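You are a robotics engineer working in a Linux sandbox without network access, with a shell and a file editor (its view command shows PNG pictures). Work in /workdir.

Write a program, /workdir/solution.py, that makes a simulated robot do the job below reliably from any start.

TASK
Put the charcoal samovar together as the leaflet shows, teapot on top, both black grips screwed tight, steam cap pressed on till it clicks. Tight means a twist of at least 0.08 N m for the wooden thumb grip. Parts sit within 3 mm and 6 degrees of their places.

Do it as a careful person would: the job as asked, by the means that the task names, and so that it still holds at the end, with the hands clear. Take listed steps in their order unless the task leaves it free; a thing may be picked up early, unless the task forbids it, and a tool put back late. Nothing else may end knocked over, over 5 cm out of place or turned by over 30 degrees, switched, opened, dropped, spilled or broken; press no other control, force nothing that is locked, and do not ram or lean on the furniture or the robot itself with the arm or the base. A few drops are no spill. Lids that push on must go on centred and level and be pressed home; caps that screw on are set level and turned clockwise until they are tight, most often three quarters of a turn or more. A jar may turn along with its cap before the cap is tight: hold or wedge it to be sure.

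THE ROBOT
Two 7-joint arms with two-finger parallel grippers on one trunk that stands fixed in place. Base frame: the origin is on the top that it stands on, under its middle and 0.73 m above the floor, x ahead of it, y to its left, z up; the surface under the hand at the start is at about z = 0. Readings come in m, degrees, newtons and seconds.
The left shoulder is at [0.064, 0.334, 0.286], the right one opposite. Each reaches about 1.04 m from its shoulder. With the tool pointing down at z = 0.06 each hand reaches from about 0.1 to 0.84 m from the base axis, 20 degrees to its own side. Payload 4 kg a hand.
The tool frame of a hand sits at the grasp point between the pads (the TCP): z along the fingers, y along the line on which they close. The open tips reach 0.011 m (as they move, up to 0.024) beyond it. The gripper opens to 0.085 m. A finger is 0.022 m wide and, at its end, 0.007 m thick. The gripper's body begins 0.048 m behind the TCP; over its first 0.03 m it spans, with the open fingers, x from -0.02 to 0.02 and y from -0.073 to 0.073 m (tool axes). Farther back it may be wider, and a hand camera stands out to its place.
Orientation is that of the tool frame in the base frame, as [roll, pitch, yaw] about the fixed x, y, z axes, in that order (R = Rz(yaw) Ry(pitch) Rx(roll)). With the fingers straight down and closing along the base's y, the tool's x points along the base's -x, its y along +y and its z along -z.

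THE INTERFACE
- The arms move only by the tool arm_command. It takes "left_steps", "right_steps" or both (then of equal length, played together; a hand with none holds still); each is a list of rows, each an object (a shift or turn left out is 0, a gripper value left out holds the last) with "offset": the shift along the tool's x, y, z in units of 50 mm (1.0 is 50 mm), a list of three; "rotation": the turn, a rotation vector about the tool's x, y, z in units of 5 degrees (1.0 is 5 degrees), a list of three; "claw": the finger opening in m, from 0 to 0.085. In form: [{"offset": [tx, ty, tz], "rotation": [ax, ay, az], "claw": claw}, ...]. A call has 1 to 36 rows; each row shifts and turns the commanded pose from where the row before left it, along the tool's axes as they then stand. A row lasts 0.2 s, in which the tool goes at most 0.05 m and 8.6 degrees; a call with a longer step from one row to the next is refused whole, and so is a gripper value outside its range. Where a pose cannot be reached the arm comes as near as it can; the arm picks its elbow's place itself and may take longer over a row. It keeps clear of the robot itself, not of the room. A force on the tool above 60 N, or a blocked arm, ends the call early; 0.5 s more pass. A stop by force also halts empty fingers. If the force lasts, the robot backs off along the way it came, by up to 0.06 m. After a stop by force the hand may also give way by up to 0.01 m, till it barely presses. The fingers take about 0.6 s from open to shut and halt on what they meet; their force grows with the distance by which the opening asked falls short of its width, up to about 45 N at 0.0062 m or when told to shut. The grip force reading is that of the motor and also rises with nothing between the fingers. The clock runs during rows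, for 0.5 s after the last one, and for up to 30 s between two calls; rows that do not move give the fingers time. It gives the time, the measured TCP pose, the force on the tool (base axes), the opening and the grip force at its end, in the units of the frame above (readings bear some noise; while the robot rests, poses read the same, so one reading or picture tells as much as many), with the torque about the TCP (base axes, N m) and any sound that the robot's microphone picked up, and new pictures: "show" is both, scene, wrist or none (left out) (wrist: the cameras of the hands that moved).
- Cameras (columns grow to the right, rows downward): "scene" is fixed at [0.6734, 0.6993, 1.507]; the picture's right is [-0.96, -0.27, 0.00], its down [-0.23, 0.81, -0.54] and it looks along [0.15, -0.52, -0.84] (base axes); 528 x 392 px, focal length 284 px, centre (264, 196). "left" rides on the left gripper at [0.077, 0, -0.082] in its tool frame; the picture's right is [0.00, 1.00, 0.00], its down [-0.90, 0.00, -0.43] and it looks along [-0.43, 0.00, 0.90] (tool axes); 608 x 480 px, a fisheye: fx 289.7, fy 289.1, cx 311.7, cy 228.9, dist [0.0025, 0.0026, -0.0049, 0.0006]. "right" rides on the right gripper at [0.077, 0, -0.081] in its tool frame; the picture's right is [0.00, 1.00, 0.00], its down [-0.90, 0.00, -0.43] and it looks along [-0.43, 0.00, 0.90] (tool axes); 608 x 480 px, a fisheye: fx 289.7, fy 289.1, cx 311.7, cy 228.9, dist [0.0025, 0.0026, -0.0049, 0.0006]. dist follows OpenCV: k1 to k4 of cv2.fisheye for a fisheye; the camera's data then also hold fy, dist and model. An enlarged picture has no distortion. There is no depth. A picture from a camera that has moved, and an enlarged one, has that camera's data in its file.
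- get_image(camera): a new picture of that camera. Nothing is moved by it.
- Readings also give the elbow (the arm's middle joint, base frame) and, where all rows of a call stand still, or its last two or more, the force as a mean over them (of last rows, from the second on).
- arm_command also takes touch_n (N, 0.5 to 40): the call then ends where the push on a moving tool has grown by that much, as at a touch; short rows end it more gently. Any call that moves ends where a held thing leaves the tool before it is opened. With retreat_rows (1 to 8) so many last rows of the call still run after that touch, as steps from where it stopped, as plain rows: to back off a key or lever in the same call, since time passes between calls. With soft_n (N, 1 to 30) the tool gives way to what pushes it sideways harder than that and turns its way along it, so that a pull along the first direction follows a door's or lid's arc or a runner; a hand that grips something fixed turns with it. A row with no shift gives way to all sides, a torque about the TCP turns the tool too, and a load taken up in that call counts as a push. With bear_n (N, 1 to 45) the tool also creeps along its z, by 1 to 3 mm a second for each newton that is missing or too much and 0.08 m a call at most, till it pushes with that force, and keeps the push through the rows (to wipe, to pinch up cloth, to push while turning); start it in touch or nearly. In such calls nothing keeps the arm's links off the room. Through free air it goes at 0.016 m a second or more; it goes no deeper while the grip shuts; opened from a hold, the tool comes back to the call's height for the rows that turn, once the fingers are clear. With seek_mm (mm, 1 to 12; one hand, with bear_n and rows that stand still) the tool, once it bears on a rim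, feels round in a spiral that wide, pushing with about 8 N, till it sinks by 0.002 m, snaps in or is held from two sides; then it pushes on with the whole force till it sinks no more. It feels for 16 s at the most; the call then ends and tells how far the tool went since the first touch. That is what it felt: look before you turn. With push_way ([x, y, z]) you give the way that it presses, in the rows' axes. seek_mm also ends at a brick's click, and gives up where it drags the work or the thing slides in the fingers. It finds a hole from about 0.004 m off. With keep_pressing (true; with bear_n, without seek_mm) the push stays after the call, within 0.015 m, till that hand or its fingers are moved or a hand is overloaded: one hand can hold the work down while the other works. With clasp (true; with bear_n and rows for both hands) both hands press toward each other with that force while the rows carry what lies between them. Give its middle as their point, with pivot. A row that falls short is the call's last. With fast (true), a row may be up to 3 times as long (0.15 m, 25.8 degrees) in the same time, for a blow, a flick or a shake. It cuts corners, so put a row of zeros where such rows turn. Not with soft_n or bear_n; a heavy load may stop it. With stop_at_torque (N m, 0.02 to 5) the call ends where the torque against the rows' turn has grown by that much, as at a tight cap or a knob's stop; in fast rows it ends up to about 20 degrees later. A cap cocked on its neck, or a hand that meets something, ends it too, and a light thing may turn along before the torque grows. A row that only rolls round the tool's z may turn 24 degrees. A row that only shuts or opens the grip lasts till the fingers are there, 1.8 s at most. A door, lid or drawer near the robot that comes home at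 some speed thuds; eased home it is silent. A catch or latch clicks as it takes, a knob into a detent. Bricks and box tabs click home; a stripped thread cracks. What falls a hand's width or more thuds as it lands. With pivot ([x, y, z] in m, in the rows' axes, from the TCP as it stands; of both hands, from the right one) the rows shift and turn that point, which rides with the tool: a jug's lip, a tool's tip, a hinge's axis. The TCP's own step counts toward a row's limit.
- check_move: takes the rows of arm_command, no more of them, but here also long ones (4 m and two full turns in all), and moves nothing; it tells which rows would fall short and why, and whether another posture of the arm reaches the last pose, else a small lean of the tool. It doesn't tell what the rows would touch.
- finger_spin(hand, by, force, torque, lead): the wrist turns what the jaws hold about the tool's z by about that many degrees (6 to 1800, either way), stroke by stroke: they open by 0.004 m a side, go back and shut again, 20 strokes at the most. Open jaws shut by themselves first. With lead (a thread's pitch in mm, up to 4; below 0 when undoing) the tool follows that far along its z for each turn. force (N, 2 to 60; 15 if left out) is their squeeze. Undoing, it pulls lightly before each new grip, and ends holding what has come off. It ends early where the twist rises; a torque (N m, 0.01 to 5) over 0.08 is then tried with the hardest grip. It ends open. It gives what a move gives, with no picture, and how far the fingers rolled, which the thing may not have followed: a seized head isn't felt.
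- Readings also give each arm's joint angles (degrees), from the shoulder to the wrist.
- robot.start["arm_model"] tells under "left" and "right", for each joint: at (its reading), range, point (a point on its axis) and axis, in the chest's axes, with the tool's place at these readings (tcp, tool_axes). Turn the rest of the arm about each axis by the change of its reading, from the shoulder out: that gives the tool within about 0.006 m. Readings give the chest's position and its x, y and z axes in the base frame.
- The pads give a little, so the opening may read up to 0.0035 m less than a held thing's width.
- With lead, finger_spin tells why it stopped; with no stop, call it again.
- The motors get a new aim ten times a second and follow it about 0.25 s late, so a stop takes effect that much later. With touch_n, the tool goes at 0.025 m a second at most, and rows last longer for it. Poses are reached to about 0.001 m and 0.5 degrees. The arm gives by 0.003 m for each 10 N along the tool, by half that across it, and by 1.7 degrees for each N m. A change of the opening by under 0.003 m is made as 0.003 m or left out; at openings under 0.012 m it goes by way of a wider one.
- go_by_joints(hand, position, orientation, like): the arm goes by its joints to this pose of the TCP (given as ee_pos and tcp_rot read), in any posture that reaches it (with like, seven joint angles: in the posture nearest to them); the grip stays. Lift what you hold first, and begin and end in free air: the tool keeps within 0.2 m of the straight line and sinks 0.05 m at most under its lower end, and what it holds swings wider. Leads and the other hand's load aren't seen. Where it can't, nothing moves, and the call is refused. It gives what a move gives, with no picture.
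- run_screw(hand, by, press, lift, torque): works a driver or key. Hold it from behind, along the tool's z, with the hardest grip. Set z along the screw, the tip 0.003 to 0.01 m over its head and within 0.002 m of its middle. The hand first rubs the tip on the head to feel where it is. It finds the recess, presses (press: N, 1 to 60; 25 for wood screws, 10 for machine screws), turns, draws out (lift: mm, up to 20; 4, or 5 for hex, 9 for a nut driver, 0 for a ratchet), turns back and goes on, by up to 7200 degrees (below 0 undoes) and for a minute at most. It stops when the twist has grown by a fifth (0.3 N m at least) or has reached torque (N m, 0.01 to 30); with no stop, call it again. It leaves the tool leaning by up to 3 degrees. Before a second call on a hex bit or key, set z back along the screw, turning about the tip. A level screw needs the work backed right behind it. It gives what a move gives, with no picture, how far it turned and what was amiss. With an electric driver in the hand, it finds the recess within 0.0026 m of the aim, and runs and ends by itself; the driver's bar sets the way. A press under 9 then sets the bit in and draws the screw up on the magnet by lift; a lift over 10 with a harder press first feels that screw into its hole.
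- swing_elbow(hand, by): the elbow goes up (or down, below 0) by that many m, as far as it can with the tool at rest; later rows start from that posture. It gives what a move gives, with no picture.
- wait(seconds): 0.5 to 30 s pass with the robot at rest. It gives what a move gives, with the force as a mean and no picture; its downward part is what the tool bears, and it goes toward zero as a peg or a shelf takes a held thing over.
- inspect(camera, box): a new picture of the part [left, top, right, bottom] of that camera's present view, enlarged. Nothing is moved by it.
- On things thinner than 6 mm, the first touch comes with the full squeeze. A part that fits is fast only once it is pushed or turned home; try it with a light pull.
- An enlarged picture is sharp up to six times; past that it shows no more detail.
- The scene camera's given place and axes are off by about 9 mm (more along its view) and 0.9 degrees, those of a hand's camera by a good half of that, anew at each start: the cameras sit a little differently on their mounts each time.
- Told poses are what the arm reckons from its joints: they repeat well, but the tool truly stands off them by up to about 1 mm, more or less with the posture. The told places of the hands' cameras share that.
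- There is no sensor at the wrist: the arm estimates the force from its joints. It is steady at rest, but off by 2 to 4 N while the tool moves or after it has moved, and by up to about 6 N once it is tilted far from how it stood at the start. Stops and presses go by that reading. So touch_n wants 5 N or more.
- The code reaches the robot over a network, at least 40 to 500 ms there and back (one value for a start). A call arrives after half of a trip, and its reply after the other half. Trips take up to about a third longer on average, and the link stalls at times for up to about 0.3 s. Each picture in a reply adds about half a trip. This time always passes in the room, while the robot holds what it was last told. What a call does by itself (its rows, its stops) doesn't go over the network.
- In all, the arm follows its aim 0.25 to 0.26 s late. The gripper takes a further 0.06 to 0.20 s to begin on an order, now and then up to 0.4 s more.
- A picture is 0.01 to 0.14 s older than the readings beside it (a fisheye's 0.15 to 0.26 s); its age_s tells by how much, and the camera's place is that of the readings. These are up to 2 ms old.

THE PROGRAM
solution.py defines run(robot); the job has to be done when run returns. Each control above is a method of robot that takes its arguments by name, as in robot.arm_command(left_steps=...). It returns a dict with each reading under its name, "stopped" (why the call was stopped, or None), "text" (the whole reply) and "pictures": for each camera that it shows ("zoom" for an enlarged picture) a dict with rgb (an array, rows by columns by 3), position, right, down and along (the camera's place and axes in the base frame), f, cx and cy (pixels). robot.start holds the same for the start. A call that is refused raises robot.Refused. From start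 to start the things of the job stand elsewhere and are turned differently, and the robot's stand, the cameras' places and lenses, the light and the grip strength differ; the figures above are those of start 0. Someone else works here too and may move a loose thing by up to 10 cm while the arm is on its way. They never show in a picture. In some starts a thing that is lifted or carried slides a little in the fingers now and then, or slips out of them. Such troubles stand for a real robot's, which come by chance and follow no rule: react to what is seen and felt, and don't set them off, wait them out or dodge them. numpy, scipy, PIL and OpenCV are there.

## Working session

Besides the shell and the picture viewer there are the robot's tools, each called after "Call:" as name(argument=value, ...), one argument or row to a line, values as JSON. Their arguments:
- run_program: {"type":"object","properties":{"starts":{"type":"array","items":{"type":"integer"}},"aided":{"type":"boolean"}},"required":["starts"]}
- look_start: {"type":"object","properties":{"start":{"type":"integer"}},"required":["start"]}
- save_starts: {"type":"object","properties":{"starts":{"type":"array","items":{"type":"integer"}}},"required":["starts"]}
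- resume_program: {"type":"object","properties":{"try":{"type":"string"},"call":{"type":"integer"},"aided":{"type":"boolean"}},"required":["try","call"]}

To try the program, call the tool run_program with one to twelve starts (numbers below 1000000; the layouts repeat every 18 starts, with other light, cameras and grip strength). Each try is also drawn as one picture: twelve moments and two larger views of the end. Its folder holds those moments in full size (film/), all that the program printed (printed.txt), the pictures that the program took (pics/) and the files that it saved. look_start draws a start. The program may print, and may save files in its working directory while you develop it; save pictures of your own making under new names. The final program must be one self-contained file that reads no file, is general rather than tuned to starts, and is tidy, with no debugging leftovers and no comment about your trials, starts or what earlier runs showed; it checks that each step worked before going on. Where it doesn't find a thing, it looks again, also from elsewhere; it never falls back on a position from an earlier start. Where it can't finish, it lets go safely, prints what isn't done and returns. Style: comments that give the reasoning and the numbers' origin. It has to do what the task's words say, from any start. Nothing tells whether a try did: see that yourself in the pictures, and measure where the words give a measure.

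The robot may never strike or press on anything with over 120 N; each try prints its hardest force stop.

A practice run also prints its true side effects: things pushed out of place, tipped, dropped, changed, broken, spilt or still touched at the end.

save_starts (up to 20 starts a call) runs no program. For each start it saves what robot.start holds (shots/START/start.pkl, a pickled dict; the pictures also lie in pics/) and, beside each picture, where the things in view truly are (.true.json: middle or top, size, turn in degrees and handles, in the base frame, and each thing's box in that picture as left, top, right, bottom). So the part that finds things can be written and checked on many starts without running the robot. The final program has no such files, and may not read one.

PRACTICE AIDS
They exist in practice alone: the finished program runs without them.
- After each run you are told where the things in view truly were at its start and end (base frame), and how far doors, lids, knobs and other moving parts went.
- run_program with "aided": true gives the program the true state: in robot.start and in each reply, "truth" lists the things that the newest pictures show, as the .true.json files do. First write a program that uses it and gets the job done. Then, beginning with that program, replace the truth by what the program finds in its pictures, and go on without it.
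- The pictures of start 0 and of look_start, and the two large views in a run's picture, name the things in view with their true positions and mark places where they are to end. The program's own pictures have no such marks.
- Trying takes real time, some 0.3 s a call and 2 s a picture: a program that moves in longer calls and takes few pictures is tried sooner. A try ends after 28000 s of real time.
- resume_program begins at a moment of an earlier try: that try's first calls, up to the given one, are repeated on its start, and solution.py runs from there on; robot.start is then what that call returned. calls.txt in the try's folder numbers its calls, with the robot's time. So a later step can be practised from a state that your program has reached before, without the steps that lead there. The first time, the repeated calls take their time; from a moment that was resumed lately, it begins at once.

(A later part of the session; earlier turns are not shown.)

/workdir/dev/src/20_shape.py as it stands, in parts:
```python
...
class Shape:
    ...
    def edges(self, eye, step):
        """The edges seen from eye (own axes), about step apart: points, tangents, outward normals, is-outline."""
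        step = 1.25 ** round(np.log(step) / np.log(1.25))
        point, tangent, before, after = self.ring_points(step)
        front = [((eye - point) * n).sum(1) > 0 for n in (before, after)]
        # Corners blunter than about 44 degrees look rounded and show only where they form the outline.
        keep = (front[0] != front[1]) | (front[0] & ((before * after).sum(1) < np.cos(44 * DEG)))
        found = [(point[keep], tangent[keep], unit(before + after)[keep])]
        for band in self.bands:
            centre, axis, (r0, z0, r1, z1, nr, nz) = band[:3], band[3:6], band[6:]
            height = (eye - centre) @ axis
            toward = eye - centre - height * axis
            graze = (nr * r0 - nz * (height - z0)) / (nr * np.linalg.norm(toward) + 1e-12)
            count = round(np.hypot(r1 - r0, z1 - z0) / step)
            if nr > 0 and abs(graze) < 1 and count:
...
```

View /workdir/viz/a.png

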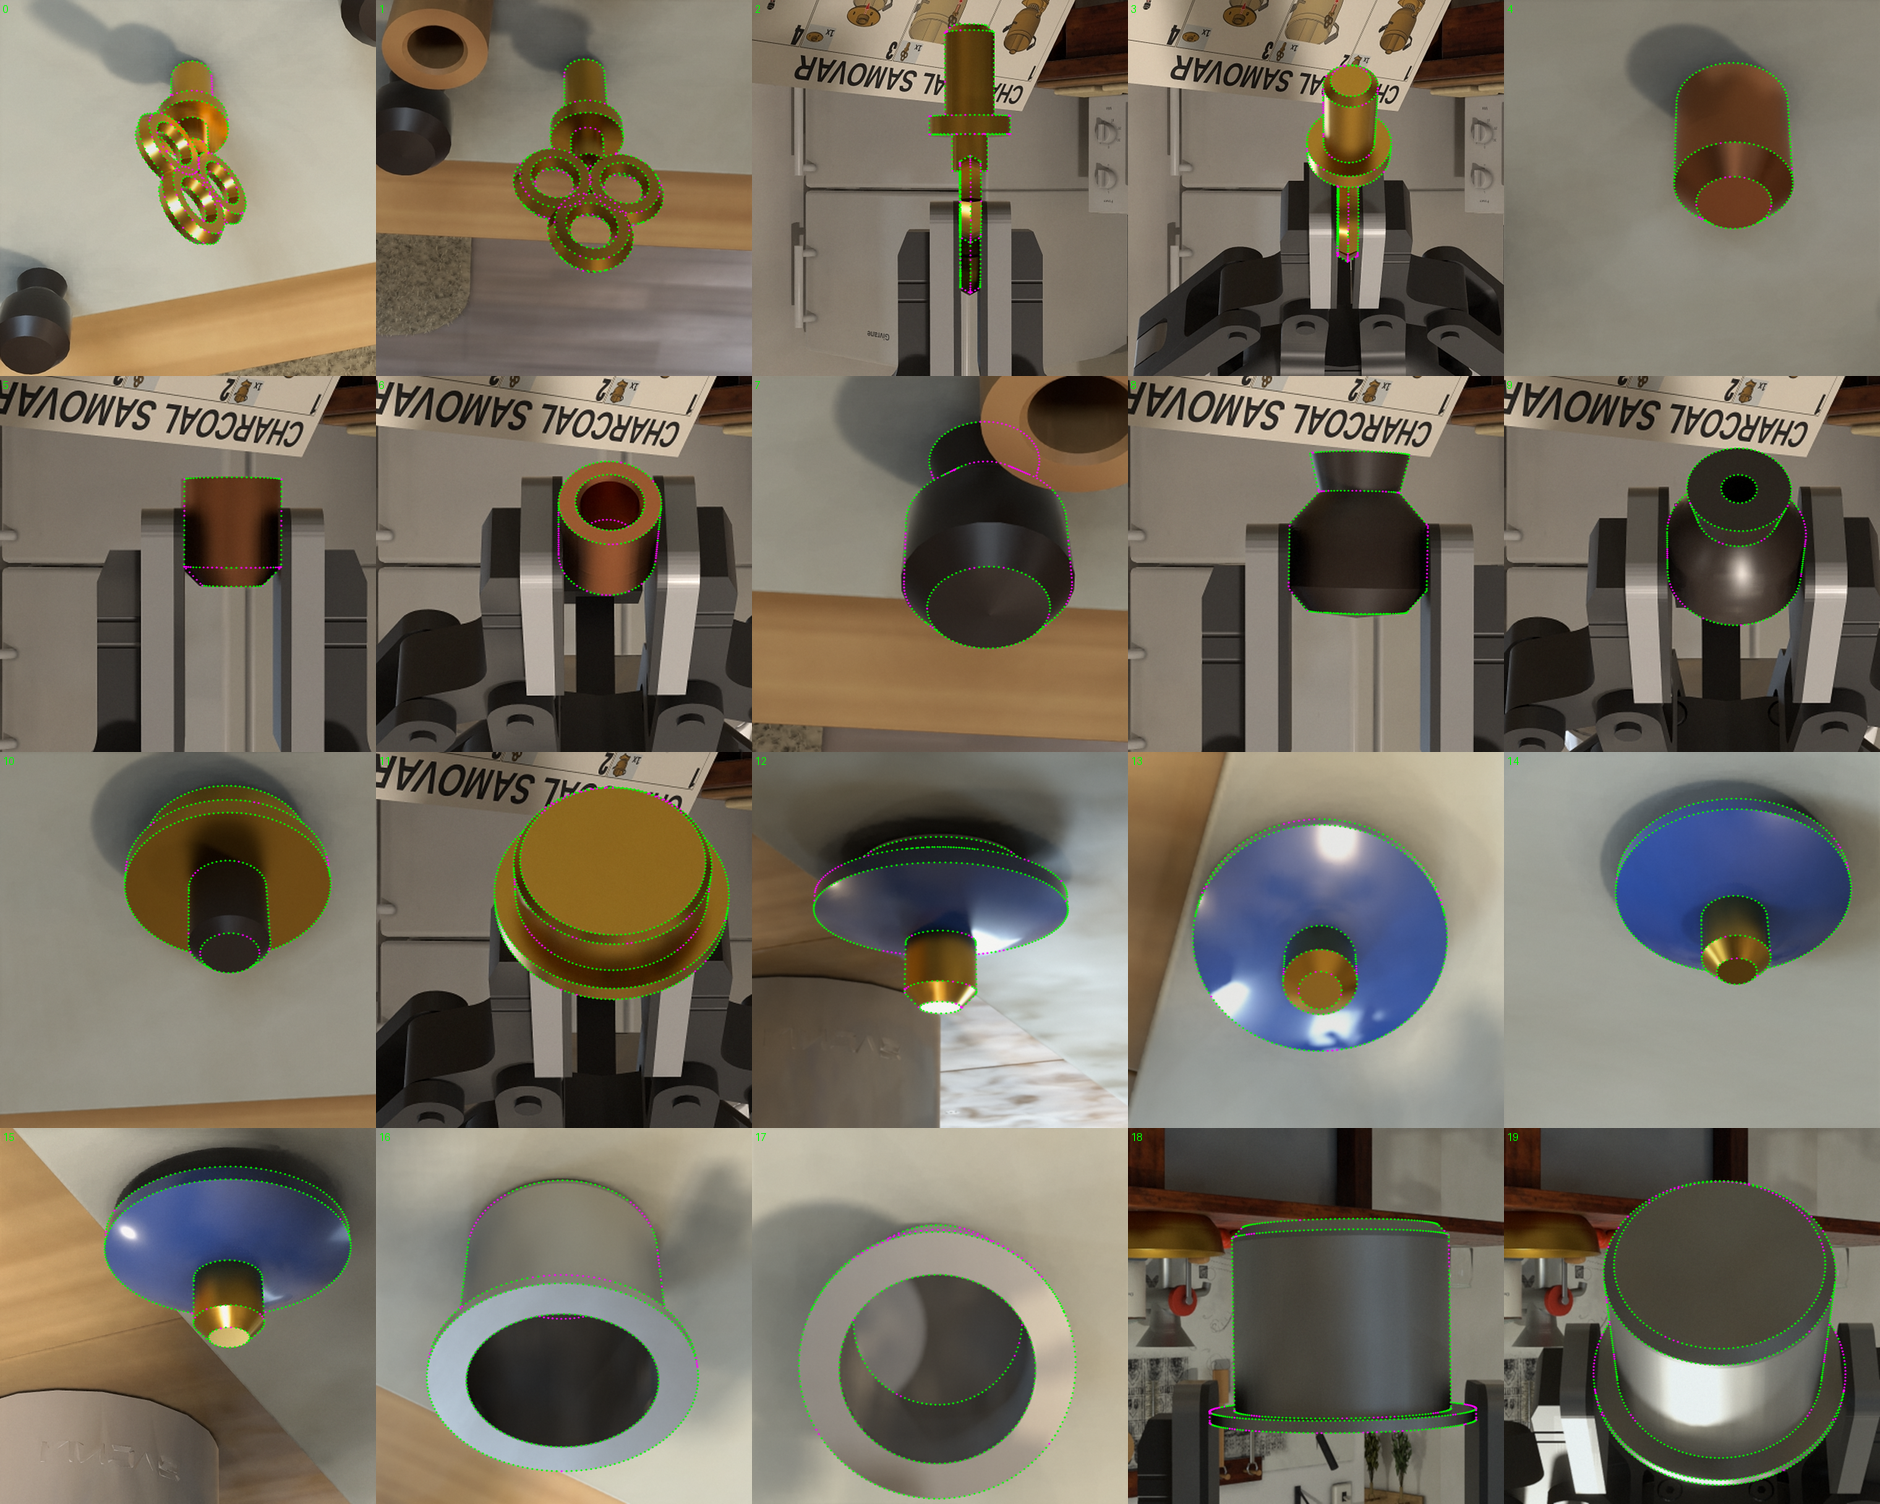

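```bash
cd /workdir; sed -i 's/about 44 degrees/about 40 degrees/; s/np.cos(44 \* DEG)/np.cos(40 * DEG)/' dev/src/20_shape.py; export OMP_NUM_THREADS=1; time python3 dev/t2.py crown cover pot
```

```text
crown
0.59/0.57 0.55/0.59 0.67/0.51 0.69/0.44
p=23.51(0.01), z1=18.18(0.08), z2=30.04(0.05), h=46.19(0.03), ri=25.73(0.01), z3=42.50(0.04), z4=38.67(0.04), rb=19.83(0.01), c=1.02(0.01)
    [280.84 228.64  12.11] ax [0.001 0.003 1.   ] yaw 0.3
    [280.88 228.85  11.78] ax [0.001 0.001 1.   ] yaw 0.0
cover
0.70/0.31 0.66/0.44 0.65/0.45 0.61/0.46 0.47/0.94
sk=67.25(0.03), z1=4.62(0.03), z2=7.59(0.03), z3=10.67(0.07), rc=25.03(0.02), h=24.71(0.05), ri=19.83(0.02), sx=55.15(0.07), sr=2.27(0.05), sz=17.89(0.14), vy=55.03(0.08), vr=4.30(0.04), vz=18.70(0.08), si=65.63(0.03)
    [ 571.55 -247.37   12.63] ax [0.003 0.001 1.   ] yaw 133.8
    [ 572.08 -247.32   12.41] ax [0. 0. 1.] yaw 133.7
    [ 571.61 -247.35   12.67] ax [-0.    -0.003  1.   ] yaw 134.0
pot
0.44/0.86 0.57/0.84 0.60/0.69 0.58/0.75
ri=21.39(0.02), h=64.62(0.05), zn=59.52(0.06), r1=29.72(0.25), r2=35.03(0.08), r3=39.82(0.05), rb=42.05(0.03), zb=34.02(0.06), r4=39.53(0.06)
    [201.65 160.9   11.43] ax [ 0.007 -0.003  1.   ] yaw 133.4
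    [202.49 160.6   12.83] ax [-0.015 -0.017  1.   ] yaw 130.8
    [201.91 160.92  16.41] ax [0.006 0.003 1.   ] yaw 131.5
    [201.66 160.81  13.92] ax [-0.013  0.002  1.   ] yaw 130.9
real	0m12.342s
user	0m11.665s
sys	0m0.560s
```

View /workdir/viz/a.png

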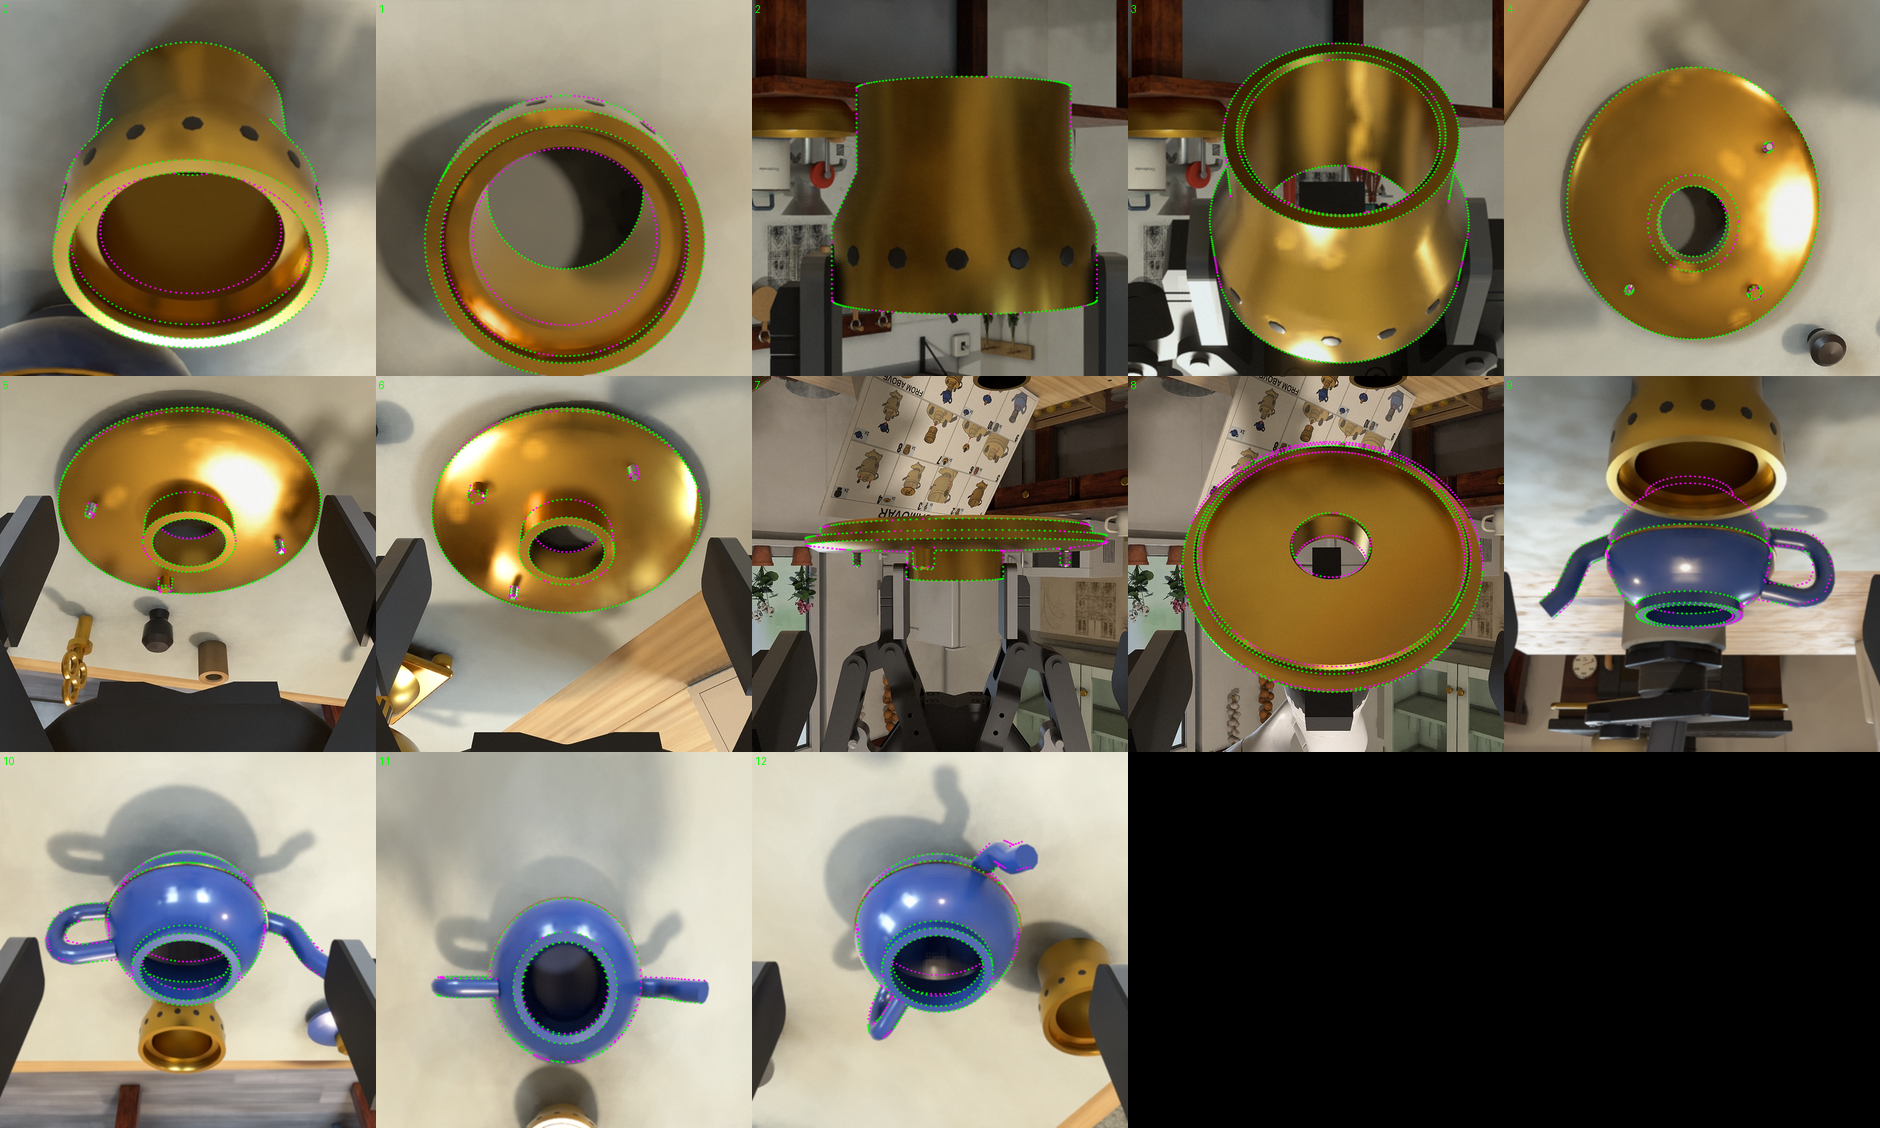

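```bash
cd /workdir && ls -la . dev dev/src viz runs && wc -l dev/src/* dev/*.py
```

```text
.:
total 48
drwxr-xr-x  8 agent agent 4096 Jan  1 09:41 .
drwxr-xr-x 22 root  root  4096 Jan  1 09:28 ..
drwxr-xr-x  3 agent agent 4096 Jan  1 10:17 dev
drwxr-xr-x  2 agent agent 4096 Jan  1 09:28 pics
drwxr-xr-x  9 agent agent 4096 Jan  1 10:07 runs
drwxr-xr-x 19 agent agent 4096 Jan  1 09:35 shots
-rw-r--r--  1 agent agent 9091 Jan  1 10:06 solution.py
drwxr-xr-x  3 agent agent 4096 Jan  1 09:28 start0
drwxr-xr-x  2 agent agent 4096 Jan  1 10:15 viz

dev:
total 60
drwxr-xr-x 3 agent agent 4096 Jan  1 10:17 .
drwxr-xr-x 8 agent agent 4096 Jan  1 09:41 ..
-rw-r--r-- 1 agent agent 1599 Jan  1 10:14 dim.py
-rw-r--r-- 1 agent agent 1043 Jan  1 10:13 dv.py
-rw-r--r-- 1 agent agent 2778 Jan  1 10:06 e1.py
-rw-r--r-- 1 agent agent  323 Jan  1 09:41 k.py
-rw-r--r-- 1 agent agent 2292 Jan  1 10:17 models0.py
-rw-r--r-- 1 agent agent 1236 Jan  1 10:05 rect.py
-rw-r--r-- 1 agent agent  763 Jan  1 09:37 sheet.py
drwxr-xr-x 2 agent agent 4096 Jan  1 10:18 src
-rw-r--r-- 1 agent agent 1069 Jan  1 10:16 t1.py
-rw-r--r-- 1 agent agent 2361 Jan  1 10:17 t2.py
-rw-r--r-- 1 agent agent  731 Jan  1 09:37 tab.py
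-rw-r--r-- 1 agent agent 6313 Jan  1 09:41 xlib.py

dev/src:
total 36
drwxr-xr-x 2 agent agent 4096 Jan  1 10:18 .
drwxr-xr-x 3 agent agent 4096 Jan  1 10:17 ..
-rw-r--r-- 1 agent agent 1874 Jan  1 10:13 10_math.py
-rw-r--r-- 1 agent agent 5426 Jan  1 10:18 20_shape.py
-rw-r--r-- 1 agent agent 1925 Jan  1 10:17 35_hand.py
-rw-r--r-- 1 agent agent 6698 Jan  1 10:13 40_fit.py
-rw-r--r-- 1 agent agent 3354 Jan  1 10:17 45_search.py

runs:
total 36
drwxr-xr-x 9 agent agent 4096 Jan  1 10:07 .
drwxr-xr-x 8 agent agent 4096 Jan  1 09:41 ..
drwxr-xr-x 3 agent agent 4096 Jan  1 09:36 002_start1
drwxr-xr-x 4 agent agent 4096 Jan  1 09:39 003_start0
drwxr-xr-x 4 agent agent 4096 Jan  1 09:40 004_start7
drwxr-xr-x 4 agent agent 4096 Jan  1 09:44 005_start0
drwxr-xr-x 4 agent agent 4096 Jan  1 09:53 006_start11
drwxr-xr-x 4 agent agent 4096 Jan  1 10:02 007_start11
drwxr-xr-x 4 agent agent 4096 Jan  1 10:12 008_start29

viz:
total 8540
drwxr-xr-x 2 agent agent    4096 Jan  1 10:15 .
drwxr-xr-x 8 agent agent    4096 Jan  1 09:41 ..
-rw-r--r-- 1 agent agent 2383744 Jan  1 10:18 a.png
-rw-r--r-- 1 agent agent     743 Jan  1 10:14 cal8.pkl
-rw-r--r-- 1 agent agent    1680 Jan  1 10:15 cal8b.pkl
-rw-r--r-- 1 agent agent 3495585 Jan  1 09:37 r.png
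-rw-r--r-- 1 agent agent 2815288 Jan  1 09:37 s.png
-rw-r--r-- 1 agent agent   24833 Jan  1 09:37 tab.txt
   80 dev/src/10_math.py
   91 dev/src/20_shape.py
   39 dev/src/35_hand.py
  117 dev/src/40_fit.py
   63 dev/src/45_search.py
   26 dev/dim.py
   19 dev/dv.py
   49 dev/e1.py
    6 dev/k.py
   15 dev/models0.py
   22 dev/rect.py
   15 dev/sheet.py
   14 dev/t1.py
   30 dev/t2.py
   13 dev/tab.py
  110 dev/xlib.py
  709 total
```

```bash
cd /workdir && cat dev/src/10_math.py dev/src/20_shape.py dev/src/35_hand.py
```

```text
import cv2
import numpy as np
from scipy.spatial.transform import Rotation

MM = 0.001
DEG = np.pi / 180
X, Y, Z = np.eye(3)


# ---------------------------------------------------------------- rigid motions (4 x 4 matrices, metres, radians)

def unit(v):
    v = np.asarray(v, float)
    return v / (np.linalg.norm(v, axis=-1, keepdims=True) + 1e-12)


def frame(rotation=np.eye(3), position=(0, 0, 0)):
    pose = np.eye(4)
    pose[:3, :3], pose[:3, 3] = rotation, position
    return pose


def shift(v):
    return frame(position=v)


def turn(vector):
    return frame(cv2.Rodrigues(np.asarray(vector, float))[0])


def inverse(pose):
    return frame(pose[:3, :3].T, -pose[:3, :3].T @ pose[:3, 3])


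def carry(pose, points):
    return np.asarray(points) @ pose[:3, :3].T + pose[:3, 3]


def nudge(x):
    """The small motion with shift x[:3] and rotation vector x[3:6]."""
    return shift(x[:3]) @ turn(x[3:6])


def turn_between(a, b):
    """The rotation vector (base axes) that turns pose a's axes into pose b's."""
    return Rotation.from_matrix(b[:3, :3] @ a[:3, :3].T).as_rotvec()


def swing(a, b):
    """The smallest turn that takes direction a to direction b."""
    axis = np.cross(a, b)
    if np.linalg.norm(axis) < 1e-9:
        axis = np.cross(a, X if abs(a[0]) < 0.9 else Y)
    return turn(unit(axis) * angle_between(a, b))


def angle_between(a, b):
    return np.arccos(np.clip(unit(a) @ unit(b), -1, 1))


def heading(v):
    return np.arctan2(v[1], v[0])


def level(angle):
    return np.array([np.cos(angle), np.sin(angle), 0.0])


def wrap(angle, period=2 * np.pi):
    return (angle + period / 2) % period - period / 2


def standing(position, yaw=0.0):
    return shift(position) @ turn(Z * yaw)


def apart(a, b):
    """The distance of two places as seen from above."""
    return np.linalg.norm((np.asarray(a) - b)[..., :2], axis=-1)


# ---------------------------------------------------------------- shapes and the edges that they show

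def lathe(profile, at=(0, 0, 0), axis=Z):
    """A turned piece. Its closed profile is (radius, height) pairs in mm: out along the foot, up, and back in."""
    return np.reshape(profile, (-1, 2)) * MM, shift(np.array(at) * MM) @ swing(Z, unit(axis))


def rod(a, b, radius):
    length = np.linalg.norm(np.subtract(b, a))
    return lathe([0, 0, radius, 0, radius, length, 0, length], a, np.subtract(b, a))


class Shape:
    """A rigid thing made of turned pieces; bent tubes are rods whose ends draw no edge, wires are straight edges."""

    def __init__(self, pieces=(), tubes=(), wires=()):
        self.wires = np.reshape(wires, (-1, 2, 3)) * MM
        rings, bands = [], []
        for k, (profile, pose) in enumerate([*pieces, *tubes]):
            ahead = np.roll(profile, -1, 0)
            normal = unit((ahead - profile) @ [[0, -1], [1, 0]])
            for i, (r, z) in enumerate(profile):
                if max(r, ahead[i, 0]) > 0:
                    bands.append([*pose[:3, 3], *pose[:3, 2], r, z, *ahead[i], *normal[i]])
                if r > 0 and k < len(pieces):
                    rings.append((pose, r, z, normal[i - 1], normal[i]))
        self.rings, self.bands, self.sampled = rings, np.reshape(bands, (-1, 12)), {}

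    def ring_points(self, step):
        """Points round every corner of the profiles, with their tangents and the normals of the two faces there."""
        if step not in self.sampled:
            out = [np.zeros((0, 4, 3))]
            for pose, r, z, before, after in self.rings:
                t = np.linspace(0, 2 * np.pi, max(8, int(2 * np.pi * r / step)), endpoint=False)[:, None]
                out_ward, axis = np.cos(t) * pose[:3, 0] + np.sin(t) * pose[:3, 1], pose[:3, 2]
                out.append(np.stack([pose[:3, 3] + r * out_ward + z * axis, np.cross(axis, out_ward),
                                     before[0] * out_ward + before[1] * axis,
                                     after[0] * out_ward + after[1] * axis], 1))
            self.sampled[step] = np.concatenate(out).transpose(1, 0, 2)
        return self.sampled[step]

    def hits(self, eye, points):
        """Where the rays from eye (0) through points (1) meet the surface: (rays, bands, 2), inf for a miss."""
        centre, axis, (r0, z0, r1, z1, nr, nz) = self.bands[:, :3], self.bands[:, 3:6], self.bands[:, 6:].T
        ray, off = points - eye, eye - centre
        z_eye, z_ray = (off * axis).sum(1), ray @ axis.T
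        rr = (ray * ray).sum(1)[:, None] - z_ray ** 2, ray @ off.T - z_eye * z_ray, (off * off).sum(1) - z_eye ** 2
        k0, k1 = nr * r0 + nz * (z0 - z_eye), -nz * z_ray
        a, b, c = nr ** 2 * rr[0] - k1 ** 2, nr ** 2 * rr[1] - k0 * k1, nr ** 2 * rr[2] - k0 ** 2
        square = np.where(np.abs(nr) < 1e-6, 0, b * b - a * c)
        out = []
        for sign in (-1, 1):
            t = (-b + sign * np.sqrt(np.maximum(square, 0))) / (a + 1e-30)
            dr = np.sqrt(np.maximum(rr[0] * t * t + 2 * rr[1] * t + rr[2], 0)) - r0
            dz = z_eye + t * z_ray - z0
            along = (dr * (r1 - r0) + dz * (z1 - z0)) / ((r1 - r0) ** 2 + (z1 - z0) ** 2)
            real = (square >= 0) & (along >= 0) & (along <= 1) & (np.abs(dr * nr + dz * nz) < 1e-5)
            out.append(np.where(real, t, np.inf))
        return np.stack(out, 2)

    def edges(self, eye, step):
        """The edges seen from eye (own axes), about step apart: points, tangents, outward normals, is-outline."""
        step = 1.25 ** round(np.log(step) / np.log(1.25))
        point, tangent, before, after = self.ring_points(step)
        front = [((eye - point) * n).sum(1) > 0 for n in (before, after)]
        # Corners blunter than about 40 degrees look rounded and show only where they form the outline.
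        keep = (front[0] != front[1]) | (front[0] & ((before * after).sum(1) < np.cos(40 * DEG)))
        found = [(point[keep], tangent[keep], unit(before + after)[keep])]
        for band in self.bands:
            centre, axis, (r0, z0, r1, z1, nr, nz) = band[:3], band[3:6], band[6:]
            height = (eye - centre) @ axis
            toward = eye - centre - height * axis
            graze = (nr * r0 - nz * (height - z0)) / (nr * np.linalg.norm(toward) + 1e-12)
            count = round(np.hypot(r1 - r0, z1 - z0) / step)
            if nr > 0 and abs(graze) < 1 and count:
                toward, s = unit(toward), (np.arange(count)[:, None] + 0.5) / count
                sideways = np.sqrt(1 - graze ** 2) * np.cross(axis, toward)
                for out_ward in (graze * toward + sideways, graze * toward - sideways):
                    run = (r1 - r0) * out_ward + (z1 - z0) * axis
                    found.append((centre + r0 * out_ward + z0 * axis + s * run, unit(run) + 0 * s,
                                  nr * out_ward + nz * axis + 0 * s))
        for a, b in self.wires:
            count = max(1, round(np.linalg.norm(b - a) / step))
            s = (np.arange(count)[:, None] + 0.5) / count
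            found.append((a + s * (b - a), unit(b - a) + 0 * s, Z + 0 * s))
        point, tangent, normal = (np.concatenate(v) for v in zip(*found))
        first = self.hits(eye, point + 0.08 * MM * normal).min((1, 2), initial=np.inf)
        seen = first > 1
        return point[seen], tangent[seen], normal[seen], np.isinf(first[seen])


# ---------------------------------------------------------------- the hand's outline (tool axes)

OPEN = 0.085
MOUNT = frame(np.column_stack([Y, [-0.9028, 0, -0.43], [-0.43, 0, 0.9028]]), (0.0769, 0, -0.0818))


def tip_reach(opening):
    """How far the finger tips stand beyond the TCP: the pads swing on 57 mm links, from 11 mm (open) to 24 mm."""
    return np.sqrt(0.05715 ** 2 - (opening / 2 - 0.0049) ** 2) - 0.0326


def hand_bars(opening):
    """The hand as bars, in mm: the two ends (y, z) of the middle line, half the width, and the span in x."""
    face, tip = opening / 2 / MM, tip_reach(opening) / MM
    joint, elbow = (face + 8, tip - 45), (face + 26, tip - 50)
    finger = [((face + 3.3, tip), (face + 3.3, tip - 37.5), 3.3, -11, 11),
              ((face + 10, tip - 6), (face + 10, tip - 42), 3.5, -7.5, 7.5),
              ((face + 7, tip - 38), (12.7, -80), 7, -19, 19),
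              (joint, (face + 32, tip - 50), 7, -13.5, 13.5),
              (elbow, (63, -108 + 1.4 * tip), 7, -14, 14)]
    mirrored = [((-a[0], a[1]), (-b[0], b[1]), *rest) for a, b, *rest in finger]
    body = [((0, -46), (0, -78), 27, -17, 17), ((0, -78), (0, -140), 40, -36, 36),
            ((0, -140), (0, -300), 43, -43, 43)]
    return finger + mirrored + body


CAMERA_BAR = ((0, -72), (0, -126), 20, 36, 90)


def bar_points(bar, gap=1e9):
    """Points on a bar's surface, at most gap (mm) apart; by default only its corners."""
    a, b, half, x0, x1 = np.array(bar[0], float), np.array(bar[1], float), *bar[2:]
    counts = [int(size / gap) + 2 for size in (np.linalg.norm(b - a), 2 * half, x1 - x0)]
    grid = np.stack(np.meshgrid(*[np.linspace(0, 1, n) for n in counts]), -1).reshape(-1, 3)
    s, t, u = grid[((grid == 0) | (grid == 1)).any(1)].T
    flat = a + s[:, None] * (b - a) + (2 * t[:, None] - 1) * half * (unit(b - a) @ [[0, 1], [-1, 0]])
    return np.column_stack([x0 + u * (x1 - x0), flat]) * MM
```

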